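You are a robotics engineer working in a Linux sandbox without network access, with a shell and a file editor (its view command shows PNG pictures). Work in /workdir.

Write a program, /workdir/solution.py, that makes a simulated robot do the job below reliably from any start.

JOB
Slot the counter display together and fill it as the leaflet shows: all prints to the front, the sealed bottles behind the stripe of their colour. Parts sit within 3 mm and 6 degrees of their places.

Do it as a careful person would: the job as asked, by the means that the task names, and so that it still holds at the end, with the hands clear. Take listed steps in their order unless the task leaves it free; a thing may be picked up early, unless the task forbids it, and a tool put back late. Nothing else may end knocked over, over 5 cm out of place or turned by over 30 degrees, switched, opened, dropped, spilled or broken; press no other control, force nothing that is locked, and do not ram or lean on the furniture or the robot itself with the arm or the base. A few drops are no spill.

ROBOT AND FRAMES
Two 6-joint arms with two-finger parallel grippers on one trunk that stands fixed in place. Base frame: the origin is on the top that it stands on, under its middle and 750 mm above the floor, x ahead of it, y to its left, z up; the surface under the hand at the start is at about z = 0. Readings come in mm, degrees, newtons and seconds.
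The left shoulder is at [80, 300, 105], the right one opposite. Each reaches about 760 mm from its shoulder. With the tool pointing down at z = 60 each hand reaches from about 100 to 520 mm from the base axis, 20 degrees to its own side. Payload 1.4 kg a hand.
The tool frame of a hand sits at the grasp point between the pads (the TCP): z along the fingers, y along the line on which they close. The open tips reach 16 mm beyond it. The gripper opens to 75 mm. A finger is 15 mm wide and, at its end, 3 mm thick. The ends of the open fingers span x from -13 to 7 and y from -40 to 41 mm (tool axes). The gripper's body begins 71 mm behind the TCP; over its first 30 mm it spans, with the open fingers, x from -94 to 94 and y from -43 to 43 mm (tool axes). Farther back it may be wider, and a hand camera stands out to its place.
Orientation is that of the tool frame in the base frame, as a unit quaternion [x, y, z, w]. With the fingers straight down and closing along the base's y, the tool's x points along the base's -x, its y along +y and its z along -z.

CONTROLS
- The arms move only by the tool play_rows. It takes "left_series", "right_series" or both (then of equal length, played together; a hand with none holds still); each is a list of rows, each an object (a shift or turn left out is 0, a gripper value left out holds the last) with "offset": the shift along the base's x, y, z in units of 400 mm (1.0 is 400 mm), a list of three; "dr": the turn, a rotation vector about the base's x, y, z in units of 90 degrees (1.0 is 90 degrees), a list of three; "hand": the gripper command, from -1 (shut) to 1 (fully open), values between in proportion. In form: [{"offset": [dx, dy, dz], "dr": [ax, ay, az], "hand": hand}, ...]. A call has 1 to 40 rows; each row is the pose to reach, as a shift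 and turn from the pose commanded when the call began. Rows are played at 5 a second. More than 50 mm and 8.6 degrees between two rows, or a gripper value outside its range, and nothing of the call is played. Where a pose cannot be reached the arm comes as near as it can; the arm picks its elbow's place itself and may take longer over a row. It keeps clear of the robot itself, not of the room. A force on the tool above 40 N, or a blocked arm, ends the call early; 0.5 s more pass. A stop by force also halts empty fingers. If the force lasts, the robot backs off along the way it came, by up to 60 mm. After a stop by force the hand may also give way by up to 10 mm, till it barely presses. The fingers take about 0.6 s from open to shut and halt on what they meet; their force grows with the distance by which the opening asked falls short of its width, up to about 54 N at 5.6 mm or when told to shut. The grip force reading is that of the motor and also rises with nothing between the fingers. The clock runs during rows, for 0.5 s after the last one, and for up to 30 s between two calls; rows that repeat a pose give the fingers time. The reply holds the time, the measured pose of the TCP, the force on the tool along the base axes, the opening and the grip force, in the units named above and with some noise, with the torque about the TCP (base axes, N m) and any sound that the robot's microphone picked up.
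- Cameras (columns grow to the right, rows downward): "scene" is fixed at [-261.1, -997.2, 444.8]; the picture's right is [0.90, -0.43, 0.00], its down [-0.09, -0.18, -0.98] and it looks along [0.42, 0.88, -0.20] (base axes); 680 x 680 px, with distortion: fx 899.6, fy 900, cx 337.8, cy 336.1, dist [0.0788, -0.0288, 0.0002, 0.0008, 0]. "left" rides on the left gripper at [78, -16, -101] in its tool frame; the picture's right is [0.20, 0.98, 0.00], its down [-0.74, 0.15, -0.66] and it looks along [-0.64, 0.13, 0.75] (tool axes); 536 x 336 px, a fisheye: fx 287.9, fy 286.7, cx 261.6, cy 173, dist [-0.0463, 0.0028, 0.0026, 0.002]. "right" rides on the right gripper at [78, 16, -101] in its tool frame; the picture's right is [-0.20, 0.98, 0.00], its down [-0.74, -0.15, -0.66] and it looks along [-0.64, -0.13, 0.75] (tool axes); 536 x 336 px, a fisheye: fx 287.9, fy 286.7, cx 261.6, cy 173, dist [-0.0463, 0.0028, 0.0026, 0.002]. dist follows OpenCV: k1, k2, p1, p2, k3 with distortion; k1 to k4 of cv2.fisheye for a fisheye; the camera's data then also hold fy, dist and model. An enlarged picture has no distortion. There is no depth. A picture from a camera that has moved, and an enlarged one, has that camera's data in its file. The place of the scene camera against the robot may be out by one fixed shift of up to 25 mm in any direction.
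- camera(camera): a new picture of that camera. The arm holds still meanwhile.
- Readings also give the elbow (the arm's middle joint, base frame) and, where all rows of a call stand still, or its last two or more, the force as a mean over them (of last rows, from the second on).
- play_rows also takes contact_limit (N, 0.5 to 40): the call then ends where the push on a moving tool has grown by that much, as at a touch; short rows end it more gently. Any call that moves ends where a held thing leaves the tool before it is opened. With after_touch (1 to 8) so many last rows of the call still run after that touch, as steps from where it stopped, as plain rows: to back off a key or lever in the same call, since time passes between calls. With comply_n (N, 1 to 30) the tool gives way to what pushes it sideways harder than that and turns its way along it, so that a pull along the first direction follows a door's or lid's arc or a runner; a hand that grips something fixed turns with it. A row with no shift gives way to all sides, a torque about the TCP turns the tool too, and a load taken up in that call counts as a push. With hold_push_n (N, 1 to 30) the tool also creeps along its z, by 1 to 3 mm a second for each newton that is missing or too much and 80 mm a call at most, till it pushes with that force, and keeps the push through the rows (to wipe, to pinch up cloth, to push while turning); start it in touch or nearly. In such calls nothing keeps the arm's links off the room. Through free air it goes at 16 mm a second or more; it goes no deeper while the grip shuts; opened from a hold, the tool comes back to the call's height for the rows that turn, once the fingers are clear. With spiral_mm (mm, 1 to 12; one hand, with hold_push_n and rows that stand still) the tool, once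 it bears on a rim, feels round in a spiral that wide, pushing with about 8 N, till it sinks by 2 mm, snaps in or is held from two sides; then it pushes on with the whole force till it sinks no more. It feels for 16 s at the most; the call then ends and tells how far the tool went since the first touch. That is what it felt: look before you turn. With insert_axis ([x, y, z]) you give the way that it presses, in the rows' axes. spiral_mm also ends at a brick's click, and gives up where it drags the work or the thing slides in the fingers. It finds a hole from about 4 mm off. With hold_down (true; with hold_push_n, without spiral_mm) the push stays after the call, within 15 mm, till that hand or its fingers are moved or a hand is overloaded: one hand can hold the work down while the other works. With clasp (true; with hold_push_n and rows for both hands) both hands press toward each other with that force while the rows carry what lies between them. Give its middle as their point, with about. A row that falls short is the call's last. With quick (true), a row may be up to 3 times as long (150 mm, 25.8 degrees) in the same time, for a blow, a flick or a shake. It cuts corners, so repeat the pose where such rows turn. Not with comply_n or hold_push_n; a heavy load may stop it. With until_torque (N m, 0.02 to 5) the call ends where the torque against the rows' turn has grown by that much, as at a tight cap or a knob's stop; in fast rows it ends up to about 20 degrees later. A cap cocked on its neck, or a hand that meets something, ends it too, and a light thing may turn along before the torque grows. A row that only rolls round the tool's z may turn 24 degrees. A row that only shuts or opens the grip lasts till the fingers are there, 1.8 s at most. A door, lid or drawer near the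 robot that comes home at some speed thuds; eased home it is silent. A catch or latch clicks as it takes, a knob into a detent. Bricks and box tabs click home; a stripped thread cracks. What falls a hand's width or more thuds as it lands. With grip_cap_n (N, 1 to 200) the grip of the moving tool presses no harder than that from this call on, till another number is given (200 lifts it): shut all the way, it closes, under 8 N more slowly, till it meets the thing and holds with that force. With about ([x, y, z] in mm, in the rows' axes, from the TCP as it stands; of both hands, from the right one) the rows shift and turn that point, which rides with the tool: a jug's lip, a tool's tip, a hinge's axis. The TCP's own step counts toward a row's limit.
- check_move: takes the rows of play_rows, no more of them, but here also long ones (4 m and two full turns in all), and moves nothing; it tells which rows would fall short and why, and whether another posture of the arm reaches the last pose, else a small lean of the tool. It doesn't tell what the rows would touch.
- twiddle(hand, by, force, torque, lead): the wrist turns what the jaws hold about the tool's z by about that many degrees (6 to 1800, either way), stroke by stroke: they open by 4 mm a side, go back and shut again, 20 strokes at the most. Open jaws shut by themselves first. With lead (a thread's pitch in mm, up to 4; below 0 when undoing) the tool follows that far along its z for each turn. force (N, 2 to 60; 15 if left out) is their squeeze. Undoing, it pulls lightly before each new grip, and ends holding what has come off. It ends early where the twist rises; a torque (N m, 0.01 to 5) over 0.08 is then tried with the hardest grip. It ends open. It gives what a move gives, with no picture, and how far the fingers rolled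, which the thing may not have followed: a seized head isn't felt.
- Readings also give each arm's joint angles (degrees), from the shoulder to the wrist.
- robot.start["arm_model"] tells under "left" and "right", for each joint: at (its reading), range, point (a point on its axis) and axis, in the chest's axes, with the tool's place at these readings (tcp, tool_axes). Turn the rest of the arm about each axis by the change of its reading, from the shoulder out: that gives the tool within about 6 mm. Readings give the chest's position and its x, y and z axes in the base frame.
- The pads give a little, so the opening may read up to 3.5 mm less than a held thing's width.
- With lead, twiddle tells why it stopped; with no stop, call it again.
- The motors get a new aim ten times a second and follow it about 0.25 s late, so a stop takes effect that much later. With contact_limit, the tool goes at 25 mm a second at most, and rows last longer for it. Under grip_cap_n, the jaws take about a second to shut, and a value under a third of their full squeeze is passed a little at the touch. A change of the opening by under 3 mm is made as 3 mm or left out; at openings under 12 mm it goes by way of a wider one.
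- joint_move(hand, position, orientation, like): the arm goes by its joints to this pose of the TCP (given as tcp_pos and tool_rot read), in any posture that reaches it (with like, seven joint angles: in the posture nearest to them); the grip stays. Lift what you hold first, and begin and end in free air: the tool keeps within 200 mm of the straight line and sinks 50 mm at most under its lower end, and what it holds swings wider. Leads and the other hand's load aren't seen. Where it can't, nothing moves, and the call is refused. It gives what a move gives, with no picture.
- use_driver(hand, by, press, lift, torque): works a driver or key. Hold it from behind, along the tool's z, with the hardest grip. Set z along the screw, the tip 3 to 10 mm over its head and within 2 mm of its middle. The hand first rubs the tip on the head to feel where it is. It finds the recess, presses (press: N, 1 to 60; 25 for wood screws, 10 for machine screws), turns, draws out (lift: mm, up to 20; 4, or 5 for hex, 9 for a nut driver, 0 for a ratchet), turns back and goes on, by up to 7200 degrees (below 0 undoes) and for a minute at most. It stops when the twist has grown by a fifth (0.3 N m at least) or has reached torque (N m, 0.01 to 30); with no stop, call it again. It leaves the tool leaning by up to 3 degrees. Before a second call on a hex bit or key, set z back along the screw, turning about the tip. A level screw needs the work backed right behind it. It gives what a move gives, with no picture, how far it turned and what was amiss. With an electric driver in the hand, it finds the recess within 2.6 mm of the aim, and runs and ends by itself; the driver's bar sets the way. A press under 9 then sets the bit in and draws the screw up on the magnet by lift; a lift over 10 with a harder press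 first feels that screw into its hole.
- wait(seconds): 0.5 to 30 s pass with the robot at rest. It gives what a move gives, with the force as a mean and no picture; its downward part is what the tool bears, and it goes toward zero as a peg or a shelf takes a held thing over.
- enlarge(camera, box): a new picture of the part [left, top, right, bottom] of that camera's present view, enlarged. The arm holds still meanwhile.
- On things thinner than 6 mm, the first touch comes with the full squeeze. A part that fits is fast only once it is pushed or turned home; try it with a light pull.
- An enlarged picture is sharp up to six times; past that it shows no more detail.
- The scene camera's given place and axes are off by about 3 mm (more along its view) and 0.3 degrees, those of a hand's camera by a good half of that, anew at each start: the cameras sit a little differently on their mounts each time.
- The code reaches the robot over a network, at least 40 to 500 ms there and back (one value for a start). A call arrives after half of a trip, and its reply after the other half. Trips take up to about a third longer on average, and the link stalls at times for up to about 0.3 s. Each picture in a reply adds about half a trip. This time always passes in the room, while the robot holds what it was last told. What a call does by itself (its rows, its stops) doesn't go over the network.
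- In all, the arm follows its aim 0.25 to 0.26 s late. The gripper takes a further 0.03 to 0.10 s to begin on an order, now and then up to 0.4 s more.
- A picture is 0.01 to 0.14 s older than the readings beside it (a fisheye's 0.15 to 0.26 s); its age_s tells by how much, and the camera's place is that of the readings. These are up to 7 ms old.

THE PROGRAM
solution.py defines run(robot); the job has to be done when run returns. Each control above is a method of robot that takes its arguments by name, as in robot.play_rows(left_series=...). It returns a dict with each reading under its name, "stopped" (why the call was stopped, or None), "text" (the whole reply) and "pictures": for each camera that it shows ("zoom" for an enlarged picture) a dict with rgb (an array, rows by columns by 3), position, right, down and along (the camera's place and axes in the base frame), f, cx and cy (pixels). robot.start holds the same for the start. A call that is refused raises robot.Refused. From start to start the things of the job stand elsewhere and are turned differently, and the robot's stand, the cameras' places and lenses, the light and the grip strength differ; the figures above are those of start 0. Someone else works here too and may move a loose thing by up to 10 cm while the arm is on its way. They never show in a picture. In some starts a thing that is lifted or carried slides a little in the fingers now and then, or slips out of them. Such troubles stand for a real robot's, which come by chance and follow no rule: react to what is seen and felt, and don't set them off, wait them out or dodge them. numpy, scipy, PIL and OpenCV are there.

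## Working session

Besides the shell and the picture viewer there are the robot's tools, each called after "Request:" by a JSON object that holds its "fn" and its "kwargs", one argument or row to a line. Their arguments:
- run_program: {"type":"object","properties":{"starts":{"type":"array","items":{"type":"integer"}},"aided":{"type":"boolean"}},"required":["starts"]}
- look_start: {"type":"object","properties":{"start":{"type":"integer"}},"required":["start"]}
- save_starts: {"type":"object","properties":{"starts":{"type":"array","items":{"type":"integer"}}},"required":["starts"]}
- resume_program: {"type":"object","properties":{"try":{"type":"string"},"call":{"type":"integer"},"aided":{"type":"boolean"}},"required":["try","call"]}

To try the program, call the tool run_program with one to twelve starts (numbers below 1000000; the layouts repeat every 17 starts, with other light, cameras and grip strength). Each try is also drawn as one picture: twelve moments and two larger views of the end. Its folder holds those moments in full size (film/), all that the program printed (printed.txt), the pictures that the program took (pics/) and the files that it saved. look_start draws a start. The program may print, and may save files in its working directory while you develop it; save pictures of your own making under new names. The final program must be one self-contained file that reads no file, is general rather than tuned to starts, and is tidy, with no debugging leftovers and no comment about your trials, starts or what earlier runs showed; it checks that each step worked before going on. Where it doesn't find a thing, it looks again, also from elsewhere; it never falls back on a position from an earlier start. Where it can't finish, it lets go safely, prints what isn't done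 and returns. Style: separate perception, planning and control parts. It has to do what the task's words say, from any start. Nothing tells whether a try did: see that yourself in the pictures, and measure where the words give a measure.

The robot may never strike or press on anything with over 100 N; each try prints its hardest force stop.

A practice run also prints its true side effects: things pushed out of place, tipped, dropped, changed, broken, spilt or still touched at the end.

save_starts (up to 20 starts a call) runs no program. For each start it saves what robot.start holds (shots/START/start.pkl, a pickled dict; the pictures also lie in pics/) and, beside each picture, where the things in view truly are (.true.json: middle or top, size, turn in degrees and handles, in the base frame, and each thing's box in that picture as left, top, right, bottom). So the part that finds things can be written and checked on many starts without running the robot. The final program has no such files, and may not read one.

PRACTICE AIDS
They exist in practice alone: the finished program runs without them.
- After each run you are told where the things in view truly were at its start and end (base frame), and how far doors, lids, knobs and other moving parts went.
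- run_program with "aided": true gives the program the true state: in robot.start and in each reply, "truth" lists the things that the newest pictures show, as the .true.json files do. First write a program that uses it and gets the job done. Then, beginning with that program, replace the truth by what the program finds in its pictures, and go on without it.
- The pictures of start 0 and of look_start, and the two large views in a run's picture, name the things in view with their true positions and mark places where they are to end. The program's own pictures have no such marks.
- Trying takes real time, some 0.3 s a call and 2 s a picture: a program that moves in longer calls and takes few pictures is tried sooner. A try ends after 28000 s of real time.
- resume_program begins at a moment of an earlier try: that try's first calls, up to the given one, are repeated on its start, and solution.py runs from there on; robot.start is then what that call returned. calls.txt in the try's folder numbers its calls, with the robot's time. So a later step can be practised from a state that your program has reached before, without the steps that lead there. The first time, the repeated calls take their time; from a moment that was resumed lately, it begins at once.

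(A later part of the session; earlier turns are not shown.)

Request:
{"fn": "run_program", "kwargs": {
  "starts": [73,86,93,94,95,96,97,98,99,100,101,102],
  "aided": true
}}

```text
start 73: the program ran to its end; ended at 1324 s after 663 calls; force stops 0; side effects: none; picture: runs/034_start73/film.png
truly, at the start (base frame, mm): price ticket middle [234.0, 40.0, 24.0], turned -90.0 degrees; short divider middle [266.0, 40.0, 33.0], turned -90.0 degrees; short divider middle [300.0, 40.0, 33.0], turned -90.0 degrees; long divider middle [335.0, 40.0, 33.0], turned -90.0 degrees; striped front board middle [369.0, 40.0, 34.0], turned -90.0 degrees; sloped side board middle [403.0, 40.0, 51.0], turned -90.0 degrees; sloped side board middle [437.0, 40.0, 51.0], turned -90.0 degrees; tall sign board middle [474.0, 40.0, 101.0], turned -90.0 degrees; sealed lemon spray middle [409.0, 480.0, 64.0], turned 3.0 degrees; sealed mint spray middle [277.0, 473.0, 64.0], turned 53.0 degrees; sealed rose spray middle [448.0, 326.0, 60.0], turned -154.0 degrees; sealed lemon spray middle [281.0, 407.0, 64.0], turned 153.0 degrees; sealed mint spray middle [413.0, 414.0, 64.0], turned -157.0 degrees; sealed rose spray middle [343.0, 477.0, 64.0], turned -107.0 degrees; dust cap middle [395.0, -248.0, 112.0], turned 40.0 degrees; black spray button middle [395.0, -248.0, 113.0], slid to -0.0 (shut 0.0, open 6.0)
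truly, at the end (base frame, mm): price ticket middle [223.0, 241.0, 28.0], turned -90.0 degrees; short divider middle [292.0, 217.0, 37.0], turned 0.0 degrees; short divider middle [292.0, 263.0, 37.0], turned 0.0 degrees; long divider middle [293.0, 240.0, 37.0], turned -90.0 degrees; striped front board middle [247.0, 240.0, 38.0], turned -90.0 degrees; sloped side board middle [293.0, 308.0, 55.0], turned 0.0 degrees; sloped side board middle [293.0, 172.0, 55.0], turned 0.0 degrees; tall sign board middle [339.0, 240.0, 105.0], turned -90.0 degrees; sealed lemon spray middle [271.0, 285.0, 80.0], turned -1.0 degrees; sealed mint spray middle [270.0, 240.0, 80.0], turned 0.0 degrees; sealed rose spray middle [271.0, 196.0, 80.0], turned 180.0 degrees; sealed lemon spray middle [314.0, 285.0, 80.0], turned 178.0 degrees; sealed mint spray middle [314.0, 240.0, 80.0], turned 180.0 degrees; sealed rose spray middle [315.0, 194.0, 80.0], turned -179.0 degrees; dust cap middle [395.0, -248.0, 112.0], turned 40.0 degrees; black spray button middle [395.0, -248.0, 113.0], slid to -0.0 (shut 0.0, open 6.0)
truly, parts that move: black spray button slides from 0 (shut) to 6 (open) mm: -0 at the start, -0 to -0 on the way, -0 at the end; white spray button slides from 0 (shut) to 6 (open) mm: -0 at the start, -0 to -0 on the way, -0 at the end
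The display is put together and filled.

start 86: the program ran to its end; ended at 967 s after 569 calls; force stops 0; side effects: none; picture: runs/034_start86/film.png
truly, at the start (base frame, mm): price ticket middle [234.0, 40.0, 24.0], turned -90.0 degrees; short divider middle [266.0, 40.0, 33.0], turned -90.0 degrees; short divider middle [300.0, 40.0, 33.0], turned -90.0 degrees; long divider middle [335.0, 40.0, 33.0], turned -90.0 degrees; striped front board middle [369.0, 40.0, 34.0], turned -90.0 degrees; sloped side board middle [403.0, 40.0, 51.0], turned -90.0 degrees; sloped side board middle [437.0, 40.0, 51.0], turned -90.0 degrees; tall sign board middle [474.0, 40.0, 101.0], turned -90.0 degrees; sealed lemon spray middle [413.0, 478.0, 64.0], turned -5.0 degrees; sealed mint spray middle [282.0, 489.0, 64.0], turned 45.0 degrees; sealed rose spray middle [396.0, 405.0, 64.0], turned 89.0 degrees; sealed lemon spray middle [322.0, 411.0, 64.0], turned -25.0 degrees; sealed mint spray middle [411.0, 326.0, 60.0], turned 114.0 degrees; sealed rose spray middle [348.0, 483.0, 64.0], turned -115.0 degrees; dust cap middle [395.0, -248.0, 112.0], turned 40.0 degrees; black spray button middle [395.0, -248.0, 113.0], slid to -0.0 (shut 0.0, open 6.0)
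truly, at the end (base frame, mm): price ticket middle [222.0, 240.0, 28.0], turned -90.0 degrees; short divider middle [293.0, 217.0, 37.0], turned 0.0 degrees; short divider middle [293.0, 263.0, 37.0], turned 0.0 degrees; long divider middle [293.0, 240.0, 37.0], turned -90.0 degrees; striped front board middle [248.0, 240.0, 38.0], turned -90.0 degrees; sloped side board middle [294.0, 309.0, 55.0], turned 0.0 degrees; sloped side board middle [294.0, 172.0, 55.0], turned 0.0 degrees; tall sign board middle [339.0, 240.0, 105.0], turned -90.0 degrees; sealed lemon spray middle [272.0, 285.0, 80.0], turned -1.0 degrees; sealed mint spray middle [270.0, 240.0, 80.0], turned -1.0 degrees; sealed rose spray middle [316.0, 196.0, 80.0], turned 0.0 degrees; sealed lemon spray middle [316.0, 285.0, 80.0], turned -2.0 degrees; sealed mint spray middle [316.0, 239.0, 80.0], turned 179.0 degrees; sealed rose spray middle [270.0, 195.0, 80.0], turned -180.0 degrees; dust cap middle [395.0, -248.0, 112.0], turned 40.0 degrees; black spray button middle [395.0, -248.0, 113.0], slid to -0.0 (shut 0.0, open 6.0)
truly, parts that move: black spray button slides from 0 (shut) to 6 (open) mm: -0 at the start, -0 to -0 on the way, -0 at the end
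The display is put together and filled.

start 93: the program ran to its end; ended at 1250 s after 527 calls; force stops 0; side effects: none; picture: runs/034_start93/film.png
truly, at the start (base frame, mm): price ticket middle [234.0, 40.0, 24.0], turned -90.0 degrees; short divider middle [266.0, 40.0, 33.0], turned -90.0 degrees; short divider middle [300.0, 40.0, 33.0], turned -90.0 degrees; long divider middle [335.0, 40.0, 33.0], turned -90.0 degrees; striped front board middle [369.0, 40.0, 34.0], turned -90.0 degrees; sloped side board middle [403.0, 40.0, 51.0], turned -90.0 degrees; sloped side board middle [437.0, 40.0, 51.0], turned -90.0 degrees; tall sign board middle [474.0, 40.0, 101.0], turned -90.0 degrees; sealed lemon spray middle [372.0, 463.0, 64.0], turned 0.0 degrees; sealed mint spray middle [240.0, 462.0, 64.0], turned 50.0 degrees; sealed rose spray middle [306.0, 397.0, 64.0], turned 100.0 degrees; sealed lemon spray middle [240.0, 396.0, 64.0], turned 150.0 degrees; sealed mint spray middle [461.0, 337.0, 60.0], turned 129.0 degrees; sealed rose spray middle [306.0, 463.0, 64.0], turned -110.0 degrees; dust cap middle [395.0, -248.0, 112.0], turned 40.0 degrees; black spray button middle [395.0, -248.0, 113.0], slid to -0.0 (shut 0.0, open 6.0)
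truly, at the end (base frame, mm): price ticket middle [223.0, 240.0, 28.0], turned -90.0 degrees; short divider middle [293.0, 217.0, 37.0], turned 0.0 degrees; short divider middle [293.0, 263.0, 37.0], turned 0.0 degrees; long divider middle [293.0, 240.0, 37.0], turned -90.0 degrees; striped front board middle [248.0, 240.0, 38.0], turned -90.0 degrees; sloped side board middle [294.0, 308.0, 55.0], turned 0.0 degrees; sloped side board middle [293.0, 172.0, 55.0], turned 0.0 degrees; tall sign board middle [338.0, 240.0, 105.0], turned -90.0 degrees; sealed lemon spray middle [272.0, 285.0, 80.0], turned -1.0 degrees; sealed mint spray middle [270.0, 240.0, 80.0], turned -1.0 degrees; sealed rose spray middle [271.0, 195.0, 80.0], turned 0.0 degrees; sealed lemon spray middle [316.0, 285.0, 80.0], turned 179.0 degrees; sealed mint spray middle [316.0, 239.0, 80.0], turned 179.0 degrees; sealed rose spray middle [316.0, 195.0, 80.0], turned -180.0 degrees; dust cap middle [395.0, -248.0, 112.0], turned 40.0 degrees; black spray button middle [395.0, -248.0, 113.0], slid to -0.0 (shut 0.0, open 6.0)
truly, parts that move: black spray button slides from 0 (shut) to 6 (open) mm: -0 at the start, -0 to -0 on the way, -0 at the end; white spray button slides from 0 (shut) to 6 (open) mm: -0 at the start, -0 to -0 on the way, -0 at the end
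The display is put together and filled.

start 94: the program ran to its end; ended at 908 s after 548 calls; force stops 0; side effects: none; picture: runs/034_start94/film.png
truly, at the start (base frame, mm): price ticket middle [231.0, 38.0, 24.0], turned -90.0 degrees; short divider middle [263.0, 38.0, 33.0], turned -90.0 degrees; short divider middle [297.0, 38.0, 33.0], turned -90.0 degrees; long divider middle [332.0, 38.0, 33.0], turned -90.0 degrees; striped front board middle [366.0, 39.0, 34.0], turned -90.0 degrees; sloped side board middle [400.0, 39.0, 51.0], turned -90.0 degrees; sloped side board middle [434.0, 39.0, 51.0], turned -90.0 degrees; tall sign board middle [471.0, 39.0, 101.0], turned -90.0 degrees; sealed lemon spray middle [398.0, 468.0, 64.0], turned 0.0 degrees; sealed mint spray middle [266.0, 468.0, 64.0], turned 50.0 degrees; sealed rose spray middle [332.0, 402.0, 64.0], turned 100.0 degrees; sealed lemon spray middle [266.0, 402.0, 64.0], turned 150.0 degrees; sealed mint spray middle [457.0, 447.0, 60.0], turned 84.0 degrees; sealed rose spray middle [332.0, 468.0, 64.0], turned -110.0 degrees; dust cap middle [395.0, -248.0, 112.0], turned 40.0 degrees; black spray button middle [395.0, -248.0, 113.0], slid to -0.0 (shut 0.0, open 6.0)
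truly, at the end (base frame, mm): price ticket middle [223.0, 239.0, 28.0], turned -90.0 degrees; short divider middle [293.0, 217.0, 37.0], turned 0.0 degrees; short divider middle [293.0, 262.0, 37.0], turned 0.0 degrees; long divider middle [293.0, 240.0, 37.0], turned -90.0 degrees; striped front board middle [248.0, 240.0, 38.0], turned -90.0 degrees; sloped side board middle [293.0, 308.0, 55.0], turned 0.0 degrees; sloped side board middle [294.0, 172.0, 55.0], turned 0.0 degrees; tall sign board middle [337.0, 240.0, 105.0], turned -90.0 degrees; sealed lemon spray middle [272.0, 284.0, 80.0], turned 0.0 degrees; sealed mint spray middle [315.0, 239.0, 80.0], turned 0.0 degrees; sealed rose spray middle [315.0, 195.0, 80.0], turned 0.0 degrees; sealed lemon spray middle [316.0, 286.0, 80.0], turned 179.0 degrees; sealed mint spray middle [271.0, 240.0, 80.0], turned -1.0 degrees; sealed rose spray middle [272.0, 195.0, 80.0], turned 180.0 degrees; dust cap middle [395.0, -248.0, 112.0], turned 40.0 degrees; black spray button middle [395.0, -248.0, 113.0], slid to -0.0 (shut 0.0, open 6.0)
truly, parts that move: black spray button slides from 0 (shut) to 6 (open) mm: -0 at the start, -0 to -0 on the way, -0 at the end
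The display is put together and filled.

start 95: the program ran to its end; ended at 1067 s after 530 calls; force stops 0; side effects: none; picture: runs/034_start95/film.png
truly, at the start (base frame, mm): price ticket middle [234.0, 40.0, 24.0], turned -90.0 degrees; short divider middle [266.0, 40.0, 33.0], turned -90.0 degrees; short divider middle [300.0, 40.0, 33.0], turned -90.0 degrees; long divider middle [335.0, 40.0, 33.0], turned -90.0 degrees; striped front board middle [369.0, 40.0, 34.0], turned -90.0 degrees; sloped side board middle [403.0, 40.0, 51.0], turned -90.0 degrees; sloped side board middle [437.0, 40.0, 51.0], turned -90.0 degrees; tall sign board middle [474.0, 40.0, 101.0], turned -90.0 degrees; sealed lemon spray middle [379.0, 480.0, 64.0], turned -6.0 degrees; sealed mint spray middle [247.0, 493.0, 64.0], turned 44.0 degrees; sealed rose spray middle [378.0, 406.0, 64.0], turned 156.0 degrees; sealed lemon spray middle [255.0, 421.0, 64.0], turned -140.0 degrees; sealed mint spray middle [461.0, 327.0, 60.0], turned -147.0 degrees; sealed rose spray middle [313.0, 487.0, 64.0], turned -116.0 degrees; dust cap middle [395.0, -248.0, 112.0], turned 40.0 degrees; black spray button middle [395.0, -248.0, 113.0], slid to -0.0 (shut 0.0, open 6.0)
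truly, at the end (base frame, mm): price ticket middle [223.0, 240.0, 28.0], turned -90.0 degrees; short divider middle [293.0, 218.0, 37.0], turned 0.0 degrees; short divider middle [293.0, 262.0, 37.0], turned 0.0 degrees; long divider middle [293.0, 240.0, 37.0], turned -90.0 degrees; striped front board middle [247.0, 240.0, 38.0], turned -90.0 degrees; sloped side board middle [293.0, 308.0, 55.0], turned 0.0 degrees; sloped side board middle [293.0, 172.0, 55.0], turned 0.0 degrees; tall sign board middle [337.0, 240.0, 105.0], turned -90.0 degrees; sealed lemon spray middle [271.0, 285.0, 80.0], turned -1.0 degrees; sealed mint spray middle [270.0, 240.0, 80.0], turned 0.0 degrees; sealed rose spray middle [315.0, 195.0, 80.0], turned -180.0 degrees; sealed lemon spray middle [316.0, 285.0, 80.0], turned 179.0 degrees; sealed mint spray middle [315.0, 241.0, 80.0], turned 180.0 degrees; sealed rose spray middle [271.0, 195.0, 80.0], turned -180.0 degrees; dust cap middle [395.0, -248.0, 112.0], turned 40.0 degrees; black spray button middle [395.0, -248.0, 113.0], slid to -0.0 (shut 0.0, open 6.0)
truly, parts that move: black spray button slides from 0 (shut) to 6 (open) mm: -0 at the start, -0 to -0 on the way, -0 at the end
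The display is put together and filled.

start 96: the program ran to its end; ended at 905 s after 517 calls; force stops 0; side effects: none; picture: runs/034_start96/film.png
truly, at the start (base frame, mm): price ticket middle [234.0, 40.0, 24.0], turned -90.0 degrees; short divider middle [266.0, 40.0, 33.0], turned -90.0 degrees; short divider middle [300.0, 40.0, 33.0], turned -90.0 degrees; long divider middle [335.0, 40.0, 33.0], turned -90.0 degrees; striped front board middle [369.0, 40.0, 34.0], turned -90.0 degrees; sloped side board middle [403.0, 40.0, 51.0], turned -90.0 degrees; sloped side board middle [437.0, 40.0, 51.0], turned -90.0 degrees; tall sign board middle [474.0, 40.0, 101.0], turned -90.0 degrees; sealed lemon spray middle [416.0, 473.0, 64.0], turned -4.0 degrees; sealed mint spray middle [284.0, 481.0, 64.0], turned 46.0 degrees; sealed rose spray middle [345.0, 411.0, 64.0], turned 96.0 degrees; sealed lemon spray middle [280.0, 416.0, 64.0], turned 146.0 degrees; sealed mint spray middle [411.0, 407.0, 64.0], turned -164.0 degrees; sealed rose spray middle [350.0, 477.0, 64.0], turned -114.0 degrees; dust cap middle [395.0, -248.0, 112.0], turned 40.0 degrees; black spray button middle [395.0, -248.0, 113.0], slid to -0.0 (shut 0.0, open 6.0)
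truly, at the end (base frame, mm): price ticket middle [221.0, 240.0, 28.0], turned -90.0 degrees; short divider middle [293.0, 217.0, 37.0], turned 0.0 degrees; short divider middle [293.0, 262.0, 37.0], turned 0.0 degrees; long divider middle [293.0, 240.0, 37.0], turned -90.0 degrees; striped front board middle [248.0, 240.0, 38.0], turned -90.0 degrees; sloped side board middle [294.0, 309.0, 55.0], turned 0.0 degrees; sloped side board middle [293.0, 172.0, 55.0], turned 0.0 degrees; tall sign board middle [337.0, 240.0, 105.0], turned -90.0 degrees; sealed lemon spray middle [272.0, 285.0, 80.0], turned -1.0 degrees; sealed mint spray middle [272.0, 240.0, 80.0], turned 0.0 degrees; sealed rose spray middle [272.0, 195.0, 80.0], turned 0.0 degrees; sealed lemon spray middle [315.0, 284.0, 80.0], turned 179.0 degrees; sealed mint spray middle [316.0, 239.0, 80.0], turned 180.0 degrees; sealed rose spray middle [316.0, 195.0, 80.0], turned -180.0 degrees; dust cap middle [395.0, -248.0, 112.0], turned 40.0 degrees; black spray button middle [395.0, -248.0, 113.0], slid to -0.0 (shut 0.0, open 6.0)
truly, parts that move: black spray button slides from 0 (shut) to 6 (open) mm: -0 at the start, -0 to -0 on the way, -0 at the end
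The display is put together and filled.

start 97: the program ran to its end; ended at 946 s after 518 calls; force stops 0; side effects: none; picture: runs/034_start97/film.png
truly, at the start (base frame, mm): price ticket middle [234.0, 40.0, 24.0], turned -90.0 degrees; short divider middle [266.0, 40.0, 33.0], turned -90.0 degrees; short divider middle [300.0, 40.0, 33.0], turned -90.0 degrees; long divider middle [335.0, 40.0, 33.0], turned -90.0 degrees; striped front board middle [369.0, 40.0, 34.0], turned -90.0 degrees; sloped side board middle [403.0, 40.0, 51.0], turned -90.0 degrees; sloped side board middle [437.0, 40.0, 51.0], turned -90.0 degrees; tall sign board middle [474.0, 40.0, 101.0], turned -90.0 degrees; sealed lemon spray middle [415.0, 487.0, 64.0], turned 6.0 degrees; sealed mint spray middle [284.0, 474.0, 64.0], turned 56.0 degrees; sealed rose spray middle [356.0, 415.0, 64.0], turned 106.0 degrees; sealed lemon spray middle [290.0, 408.0, 64.0], turned 156.0 degrees; sealed mint spray middle [422.0, 421.0, 64.0], turned -154.0 degrees; sealed rose spray middle [349.0, 481.0, 64.0], turned -104.0 degrees; dust cap middle [395.0, -248.0, 112.0], turned 40.0 degrees; black spray button middle [395.0, -248.0, 113.0], slid to -0.0 (shut 0.0, open 6.0)
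truly, at the end (base frame, mm): price ticket middle [223.0, 240.0, 28.0], turned -90.0 degrees; short divider middle [293.0, 217.0, 37.0], turned 0.0 degrees; short divider middle [292.0, 263.0, 37.0], turned 0.0 degrees; long divider middle [293.0, 240.0, 37.0], turned -90.0 degrees; striped front board middle [247.0, 240.0, 38.0], turned -90.0 degrees; sloped side board middle [293.0, 308.0, 55.0], turned 0.0 degrees; sloped side board middle [293.0, 172.0, 55.0], turned 0.0 degrees; tall sign board middle [337.0, 240.0, 105.0], turned -90.0 degrees; sealed lemon spray middle [270.0, 286.0, 80.0], turned -1.0 degrees; sealed mint spray middle [315.0, 238.0, 80.0], turned -1.0 degrees; sealed rose spray middle [315.0, 195.0, 80.0], turned 1.0 degrees; sealed lemon spray middle [315.0, 286.0, 80.0], turned 179.0 degrees; sealed mint spray middle [272.0, 240.0, 80.0], turned 180.0 degrees; sealed rose spray middle [271.0, 195.0, 80.0], turned -180.0 degrees; dust cap middle [395.0, -248.0, 112.0], turned 40.0 degrees; black spray button middle [395.0, -248.0, 113.0], slid to -0.0 (shut 0.0, open 6.0)
truly, parts that move: black spray button slides from 0 (shut) to 6 (open) mm: -0 at the start, -0 to -0 on the way, -0 at the end; white spray button slides from 0 (shut) to 6 (open) mm: -0 at the start, -0 to -0 on the way, -0 at the end
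The display is put together and filled.

start 98: the program ran to its end; ended at 1122 s after 558 calls; force stops 0; side effects: none; picture: runs/034_start98/film.png
truly, at the start (base frame, mm): price ticket middle [234.0, 40.0, 24.0], turned -90.0 degrees; short divider middle [266.0, 40.0, 33.0], turned -90.0 degrees; short divider middle [300.0, 40.0, 33.0], turned -90.0 degrees; long divider middle [335.0, 40.0, 33.0], turned -90.0 degrees; striped front board middle [369.0, 40.0, 34.0], turned -90.0 degrees; sloped side board middle [403.0, 40.0, 51.0], turned -90.0 degrees; sloped side board middle [437.0, 40.0, 51.0], turned -90.0 degrees; tall sign board middle [474.0, 40.0, 101.0], turned -90.0 degrees; sealed lemon spray middle [388.0, 476.0, 64.0], turned -3.0 degrees; sealed mint spray middle [256.0, 483.0, 64.0], turned 47.0 degrees; sealed rose spray middle [318.0, 414.0, 64.0], turned 97.0 degrees; sealed lemon spray middle [252.0, 417.0, 64.0], turned 147.0 degrees; sealed mint spray middle [431.0, 331.0, 60.0], turned 128.0 degrees; sealed rose spray middle [322.0, 480.0, 64.0], turned -113.0 degrees; dust cap middle [395.0, -248.0, 112.0], turned 40.0 degrees; black spray button middle [395.0, -248.0, 113.0], slid to -0.0 (shut 0.0, open 6.0)
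truly, at the end (base frame, mm): price ticket middle [223.0, 241.0, 28.0], turned -90.0 degrees; short divider middle [293.0, 217.0, 37.0], turned 1.0 degrees; short divider middle [293.0, 263.0, 37.0], turned 0.0 degrees; long divider middle [293.0, 240.0, 37.0], turned -90.0 degrees; striped front board middle [247.0, 240.0, 38.0], turned -90.0 degrees; sloped side board middle [294.0, 308.0, 55.0], turned 0.0 degrees; sloped side board middle [293.0, 172.0, 55.0], turned 0.0 degrees; tall sign board middle [339.0, 240.0, 105.0], turned -90.0 degrees; sealed lemon spray middle [271.0, 285.0, 80.0], turned -1.0 degrees; sealed mint spray middle [272.0, 239.0, 80.0], turned 0.0 degrees; sealed rose spray middle [270.0, 196.0, 80.0], turned 0.0 degrees; sealed lemon spray middle [315.0, 285.0, 80.0], turned 179.0 degrees; sealed mint spray middle [316.0, 241.0, 80.0], turned 179.0 degrees; sealed rose spray middle [315.0, 196.0, 80.0], turned 180.0 degrees; dust cap middle [395.0, -248.0, 112.0], turned 40.0 degrees; black spray button middle [395.0, -248.0, 113.0], slid to -0.0 (shut 0.0, open 6.0)
truly, parts that move: black spray button slides from 0 (shut) to 6 (open) mm: -0 at the start, -0 to -0 on the way, -0 at the end; pink spray button slides from 0 (shut) to 6 (open) mm: -0 at the start, -0 to -0 on the way, -0 at the end
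The display is put together and filled.

start 99: the program ran to its end; ended at 997 s after 533 calls; force stops 0; side effects: none; picture: runs/034_start99/film.png
truly, at the start (base frame, mm): price ticket middle [234.0, 40.0, 24.0], turned -90.0 degrees; short divider middle [266.0, 40.0, 33.0], turned -90.0 degrees; short divider middle [300.0, 40.0, 33.0], turned -90.0 degrees; long divider middle [335.0, 40.0, 33.0], turned -90.0 degrees; striped front board middle [369.0, 40.0, 34.0], turned -90.0 degrees; sloped side board middle [403.0, 40.0, 51.0], turned -90.0 degrees; sloped side board middle [437.0, 40.0, 51.0], turned -90.0 degrees; tall sign board middle [474.0, 40.0, 101.0], turned -90.0 degrees; sealed lemon spray middle [431.0, 462.0, 64.0], turned -9.0 degrees; sealed mint spray middle [301.0, 484.0, 64.0], turned 41.0 degrees; sealed rose spray middle [355.0, 408.0, 64.0], turned 91.0 degrees; sealed lemon spray middle [290.0, 419.0, 64.0], turned 141.0 degrees; sealed mint spray middle [416.0, 339.0, 60.0], turned -77.0 degrees; sealed rose spray middle [366.0, 473.0, 64.0], turned -119.0 degrees; dust cap middle [395.0, -248.0, 112.0], turned 40.0 degrees; black spray button middle [395.0, -248.0, 113.0], slid to -0.0 (shut 0.0, open 6.0)
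truly, at the end (base frame, mm): price ticket middle [223.0, 240.0, 28.0], turned -90.0 degrees; short divider middle [293.0, 218.0, 37.0], turned 0.0 degrees; short divider middle [293.0, 263.0, 37.0], turned 0.0 degrees; long divider middle [294.0, 240.0, 37.0], turned -90.0 degrees; striped front board middle [248.0, 240.0, 38.0], turned -90.0 degrees; sloped side board middle [294.0, 309.0, 55.0], turned 0.0 degrees; sloped side board middle [293.0, 172.0, 55.0], turned 0.0 degrees; tall sign board middle [339.0, 240.0, 105.0], turned -90.0 degrees; sealed lemon spray middle [273.0, 287.0, 80.0], turned 0.0 degrees; sealed mint spray middle [273.0, 241.0, 80.0], turned 0.0 degrees; sealed rose spray middle [272.0, 196.0, 80.0], turned 0.0 degrees; sealed lemon spray middle [316.0, 286.0, 80.0], turned 179.0 degrees; sealed mint spray middle [317.0, 240.0, 80.0], turned -1.0 degrees; sealed rose spray middle [317.0, 195.0, 80.0], turned 180.0 degrees; dust cap middle [395.0, -248.0, 112.0], turned 40.0 degrees; black spray button middle [395.0, -248.0, 113.0], slid to -0.0 (shut 0.0, open 6.0)
truly, parts that move: black spray button slides from 0 (shut) to 6 (open) mm: -0 at the start, -0 to -0 on the way, -0 at the end; white spray button slides from 0 (shut) to 6 (open) mm: -0 at the start, -0 to -0 on the way, -0 at the end
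The display is put together and filled.

start 100: the program ran to its end; ended at 1107 s after 538 calls; force stops 0; side effects: none; picture: runs/034_start100/film.png
truly, at the start (base frame, mm): price ticket middle [234.0, 40.0, 24.0], turned -90.0 degrees; short divider middle [266.0, 40.0, 33.0], turned -90.0 degrees; short divider middle [300.0, 40.0, 33.0], turned -90.0 degrees; long divider middle [335.0, 40.0, 33.0], turned -90.0 degrees; striped front board middle [369.0, 40.0, 34.0], turned -90.0 degrees; sloped side board middle [403.0, 40.0, 51.0], turned -90.0 degrees; sloped side board middle [437.0, 40.0, 51.0], turned -90.0 degrees; tall sign board middle [474.0, 40.0, 101.0], turned -90.0 degrees; sealed lemon spray middle [431.0, 494.0, 64.0], turned 4.0 degrees; sealed mint spray middle [300.0, 485.0, 64.0], turned 54.0 degrees; sealed rose spray middle [370.0, 424.0, 64.0], turned 104.0 degrees; sealed lemon spray middle [453.0, 335.0, 60.0], turned -35.0 degrees; sealed mint spray middle [436.0, 428.0, 64.0], turned -156.0 degrees; sealed rose spray middle [366.0, 489.0, 64.0], turned -106.0 degrees; dust cap middle [395.0, -248.0, 112.0], turned 40.0 degrees; black spray button middle [395.0, -248.0, 113.0], slid to -0.0 (shut 0.0, open 6.0)
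truly, at the end (base frame, mm): price ticket middle [223.0, 241.0, 28.0], turned -90.0 degrees; short divider middle [293.0, 217.0, 37.0], turned 0.0 degrees; short divider middle [293.0, 262.0, 37.0], turned 0.0 degrees; long divider middle [293.0, 240.0, 37.0], turned -90.0 degrees; striped front board middle [248.0, 240.0, 38.0], turned -90.0 degrees; sloped side board middle [293.0, 309.0, 55.0], turned 0.0 degrees; sloped side board middle [294.0, 172.0, 55.0], turned 0.0 degrees; tall sign board middle [339.0, 240.0, 105.0], turned -90.0 degrees; sealed lemon spray middle [271.0, 285.0, 80.0], turned 0.0 degrees; sealed mint spray middle [270.0, 241.0, 80.0], turned -1.0 degrees; sealed rose spray middle [271.0, 195.0, 80.0], turned 0.0 degrees; sealed lemon spray middle [315.0, 285.0, 80.0], turned -1.0 degrees; sealed mint spray middle [314.0, 239.0, 80.0], turned 179.0 degrees; sealed rose spray middle [316.0, 196.0, 80.0], turned -180.0 degrees; dust cap middle [395.0, -248.0, 112.0], turned 40.0 degrees; white spray button middle [472.0, -277.0, 113.0], slid to -0.0 (shut 0.0, open 6.0)
truly, parts that move: black spray button slides from 0 (shut) to 6 (open) mm: -0 at the start, -0 to -0 on the way, -0 at the end; white spray button slides from 0 (shut) to 6 (open) mm: -0 at the start, -0 to -0 on the way, -0 at the end
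The display is put together and filled.

start 101: the program ran to its end; ended at 872 s after 479 calls; force stops 0; side effects: none; picture: runs/034_start101/film.png
truly, at the start (base frame, mm): price ticket middle [234.0, 40.0, 24.0], turned -90.0 degrees; short divider middle [266.0, 40.0, 33.0], turned -90.0 degrees; short divider middle [300.0, 40.0, 33.0], turned -90.0 degrees; long divider middle [335.0, 40.0, 33.0], turned -90.0 degrees; striped front board middle [369.0, 40.0, 34.0], turned -90.0 degrees; sloped side board middle [403.0, 40.0, 51.0], turned -90.0 degrees; sloped side board middle [437.0, 40.0, 51.0], turned -90.0 degrees; tall sign board middle [474.0, 40.0, 101.0], turned -90.0 degrees; sealed lemon spray middle [384.0, 482.0, 64.0], turned 0.0 degrees; sealed mint spray middle [252.0, 482.0, 64.0], turned 50.0 degrees; sealed rose spray middle [318.0, 416.0, 64.0], turned 100.0 degrees; sealed lemon spray middle [430.0, 334.0, 60.0], turned 18.0 degrees; sealed mint spray middle [463.0, 453.0, 60.0], turned 174.0 degrees; sealed rose spray middle [318.0, 482.0, 64.0], turned -110.0 degrees; dust cap middle [395.0, -248.0, 112.0], turned 40.0 degrees; black spray button middle [395.0, -248.0, 113.0], slid to -0.0 (shut 0.0, open 6.0)
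truly, at the end (base frame, mm): price ticket middle [223.0, 240.0, 28.0], turned -90.0 degrees; short divider middle [293.0, 217.0, 37.0], turned 0.0 degrees; short divider middle [293.0, 263.0, 37.0], turned 0.0 degrees; long divider middle [293.0, 240.0, 37.0], turned -90.0 degrees; striped front board middle [247.0, 240.0, 38.0], turned -90.0 degrees; sloped side board middle [294.0, 308.0, 55.0], turned 0.0 degrees; sloped side board middle [294.0, 172.0, 55.0], turned 0.0 degrees; tall sign board middle [338.0, 240.0, 105.0], turned -90.0 degrees; sealed lemon spray middle [270.0, 285.0, 80.0], turned -1.0 degrees; sealed mint spray middle [315.0, 239.0, 80.0], turned 0.0 degrees; sealed rose spray middle [271.0, 195.0, 80.0], turned -180.0 degrees; sealed lemon spray middle [316.0, 285.0, 80.0], turned -1.0 degrees; sealed mint spray middle [272.0, 240.0, 80.0], turned 179.0 degrees; sealed rose spray middle [316.0, 194.0, 80.0], turned -180.0 degrees; dust cap middle [395.0, -248.0, 112.0], turned 40.0 degrees; black spray button middle [395.0, -248.0, 113.0], slid to -0.0 (shut 0.0, open 6.0)
truly, parts that move: black spray button slides from 0 (shut) to 6 (open) mm: -0 at the start, -0 to -0 on the way, -0 at the end; white spray button slides from 0 (shut) to 6 (open) mm: -0 at the start, -0 to -0 on the way, -0 at the end
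The display is put together and filled.

start 102: the program ran to its end; ended at 931 s after 529 calls; force stops 0; side effects: none; picture: runs/034_start102/film.png
truly, at the start (base frame, mm): price ticket middle [234.0, 40.0, 24.0], turned -90.0 degrees; short divider middle [266.0, 40.0, 33.0], turned -90.0 degrees; short divider middle [300.0, 40.0, 33.0], turned -90.0 degrees; long divider middle [335.0, 40.0, 33.0], turned -90.0 degrees; striped front board middle [369.0, 40.0, 34.0], turned -90.0 degrees; sloped side board middle [403.0, 40.0, 51.0], turned -90.0 degrees; sloped side board middle [437.0, 40.0, 51.0], turned -90.0 degrees; tall sign board middle [474.0, 40.0, 101.0], turned -90.0 degrees; sealed lemon spray middle [402.0, 499.0, 64.0], turned 8.0 degrees; sealed mint spray middle [271.0, 480.0, 64.0], turned 58.0 degrees; sealed rose spray middle [346.0, 425.0, 64.0], turned 108.0 degrees; sealed lemon spray middle [281.0, 415.0, 64.0], turned 158.0 degrees; sealed mint spray middle [411.0, 434.0, 64.0], turned -152.0 degrees; sealed rose spray middle [337.0, 490.0, 64.0], turned -102.0 degrees; dust cap middle [395.0, -248.0, 112.0], turned 40.0 degrees; black spray button middle [395.0, -248.0, 113.0], slid to -0.0 (shut 0.0, open 6.0)
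truly, at the end (base frame, mm): price ticket middle [223.0, 239.0, 28.0], turned -90.0 degrees; short divider middle [293.0, 217.0, 37.0], turned 0.0 degrees; short divider middle [293.0, 263.0, 37.0], turned 0.0 degrees; long divider middle [293.0, 240.0, 37.0], turned -90.0 degrees; striped front board middle [247.0, 240.0, 38.0], turned -90.0 degrees; sloped side board middle [293.0, 308.0, 55.0], turned 0.0 degrees; sloped side board middle [293.0, 172.0, 55.0], turned 0.0 degrees; tall sign board middle [339.0, 240.0, 105.0], turned -90.0 degrees; sealed lemon spray middle [272.0, 285.0, 80.0], turned 0.0 degrees; sealed mint spray middle [271.0, 238.0, 80.0], turned -1.0 degrees; sealed rose spray middle [317.0, 194.0, 80.0], turned -1.0 degrees; sealed lemon spray middle [317.0, 285.0, 80.0], turned 179.0 degrees; sealed mint spray middle [317.0, 239.0, 80.0], turned 179.0 degrees; sealed rose spray middle [272.0, 195.0, 80.0], turned 180.0 degrees; dust cap middle [395.0, -248.0, 112.0], turned 40.0 degrees; black spray button middle [395.0, -248.0, 113.0], slid to -0.0 (shut 0.0, open 6.0)
truly, parts that move: black spray button slides from 0 (shut) to 6 (open) mm: -0 at the start, -0 to -0 on the way, -0 at the end; white spray button slides from 0 (shut) to 6 (open) mm: -0 at the start, -0 to -0 on the way, -0 at the end; pink spray button slides from 0 (shut) to 6 (open) mm: -0 at the start, -0 to -0 on the way, -0 at the end
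The display is put together and filled.
```

```bash
cd /workdir; ls; cat build.sh; grep -h "TROUBLE\|FELT\|GATE sign\|STOPPED" runs/034_start*/trace.txt | head -100
```

```text
__pycache__
bak
build.sh
dev
mont.py
pics
runs
shots
solution.py
src
start0
v
#!/bin/sh
# build.sh final | build.sh [STOP [RUN STEP]]
cd /workdir; cat src/*.py > solution.py
if [ "$1" != final ]; then
  echo "STOP = ${1:-None}" >> solution.py
  [ -n "$2" ] && python3 -c "
import base64,pickle,glob,sys
f=sorted(glob.glob('runs/$2/ck$3.pkl'))[-1]; b=open(f,'rb').read()
print('RESUME =',base64.b64encode(b)); print(f,'call',pickle.loads(b)['call'],file=sys.stderr)" >> solution.py
  echo "$EXTRA" >> solution.py; cat dev/hooks.py >> solution.py
fi
python3 -m py_compile solution.py
  FELT [45.6  0.2 12.4]
  GATE sign 42 calls 14
  GATE sign 34 calls 6
  FELT [45.3 -0.4 11.1]
  GATE sign 42 calls 6
  GATE sign 34 calls 6
  FELT [45.5 -0.1 11.8]
  GATE sign 42 calls 10
  GATE sign 34 calls 6
  FELT [43.3 -3.3  4.6]
  GATE sign 42 calls 6
  GATE sign 34 calls 6
  TROUBLE 565 Trouble('it does not enter its slot')
  FELT [44.3 -1.8  7.9]
  GATE sign 42 calls 18
  GATE sign 34 calls 9
  FELT [44.6 -1.3  9.2]
  GATE sign 42 calls 22
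  GATE sign 34 calls 5
  TROUBLE 340 Trouble('it slides in the fingers')
  FELT [44.8 -1.1  9.7]
  GATE sign 42 calls 20
  GATE sign 34 calls 5
  FELT [44.5 -1.6  8.6]
  GATE sign 42 calls 6
  GATE sign 34 calls 8
  FELT [43.9 -2.4  6.7]
  GATE sign 42 calls 18
  GATE sign 34 calls 6
  FELT [44.1 -2.2  7.2]
  GATE sign 42 calls 10
  GATE sign 34 calls 6
  FELT [45.6  0.2 12.3]
  GATE sign 42 calls 14
  GATE sign 34 calls 6
  FELT [44.5 -1.5  9. ]
  GATE sign 42 calls 14
  GATE sign 34 calls 6
  FELT [45.1 -0.8 10.2]
  GATE sign 42 calls 6
  GATE sign 34 calls 6
```

```bash
cd /workdir; ./build.sh final; wc solution.py src/*.py; grep -n "truth\|open(\|pickle\|STOP\b\|trace\|debug\|TODO\|imwrite\|\.save(" solution.py | head -20; grep -n "print(" solution.py
```

```text
  1884  11547  96796 solution.py
   179    865   7368 src/1_geom.py
   204   1353   9762 src/2_things.py
    68    463   3768 src/3_view.py
   188   1298  10812 src/4_edges.py
    83    636   5024 src/4b_bottles.py
   244   1745  13722 src/5_scene.py
   117    632   5889 src/6a_kin.py
   176   1391  10039 src/6b_plans.py
   183    946   9054 src/7_arm.py
   442   2218  21358 src/8_job.py
  3768  23094 193592 total
504:    inside, outside = trace(unit(seen - gap), scenery), trace(unit(seen + gap), scenery)
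548:    return view.shows(points) & (trace(unit(points), scenery)[0] > np.linalg.norm(points, axis=1) - 4)
551:def trace(directions, scenery):
624:        depth, colour, shade = trace(rays, [(shape, placed @ offset) for shape, offset in parts])
626:        shown = np.isinf(trace(rays, hiding)[0]) & view.shows(points)
902:        behind = trace(unit(points), [(thing.shape, eye @ thing.pose) for thing in self.hands + [self.base]])[0]
907:            covered = trace(unit(points), [(ticket.shape, seat @ shift(y=foot) @ pose(turn(X * lean)))])[0] < behind
705:def read_print(view, bottle, others):
836:        self.note_print(view, bottle)
959:    def note_print(self, view, bottle):
962:        by, doubt = read_print(view, bottle, others)
1784:        if scene.sight_bottle(view, bottle) < 0.3 or not scene.note_print(view, bottle):
1795:            scene.note_print(view, bottle)
1869:                print(f"Could not empty the {arm.side} hand: {trouble}.")
1880:            print(f"Could not {name}: {trouble}.")
1882:            print("Not done:", "; ".join(name for name, _ in steps[done:]))
1884:    print("The display is put together and filled.")
```

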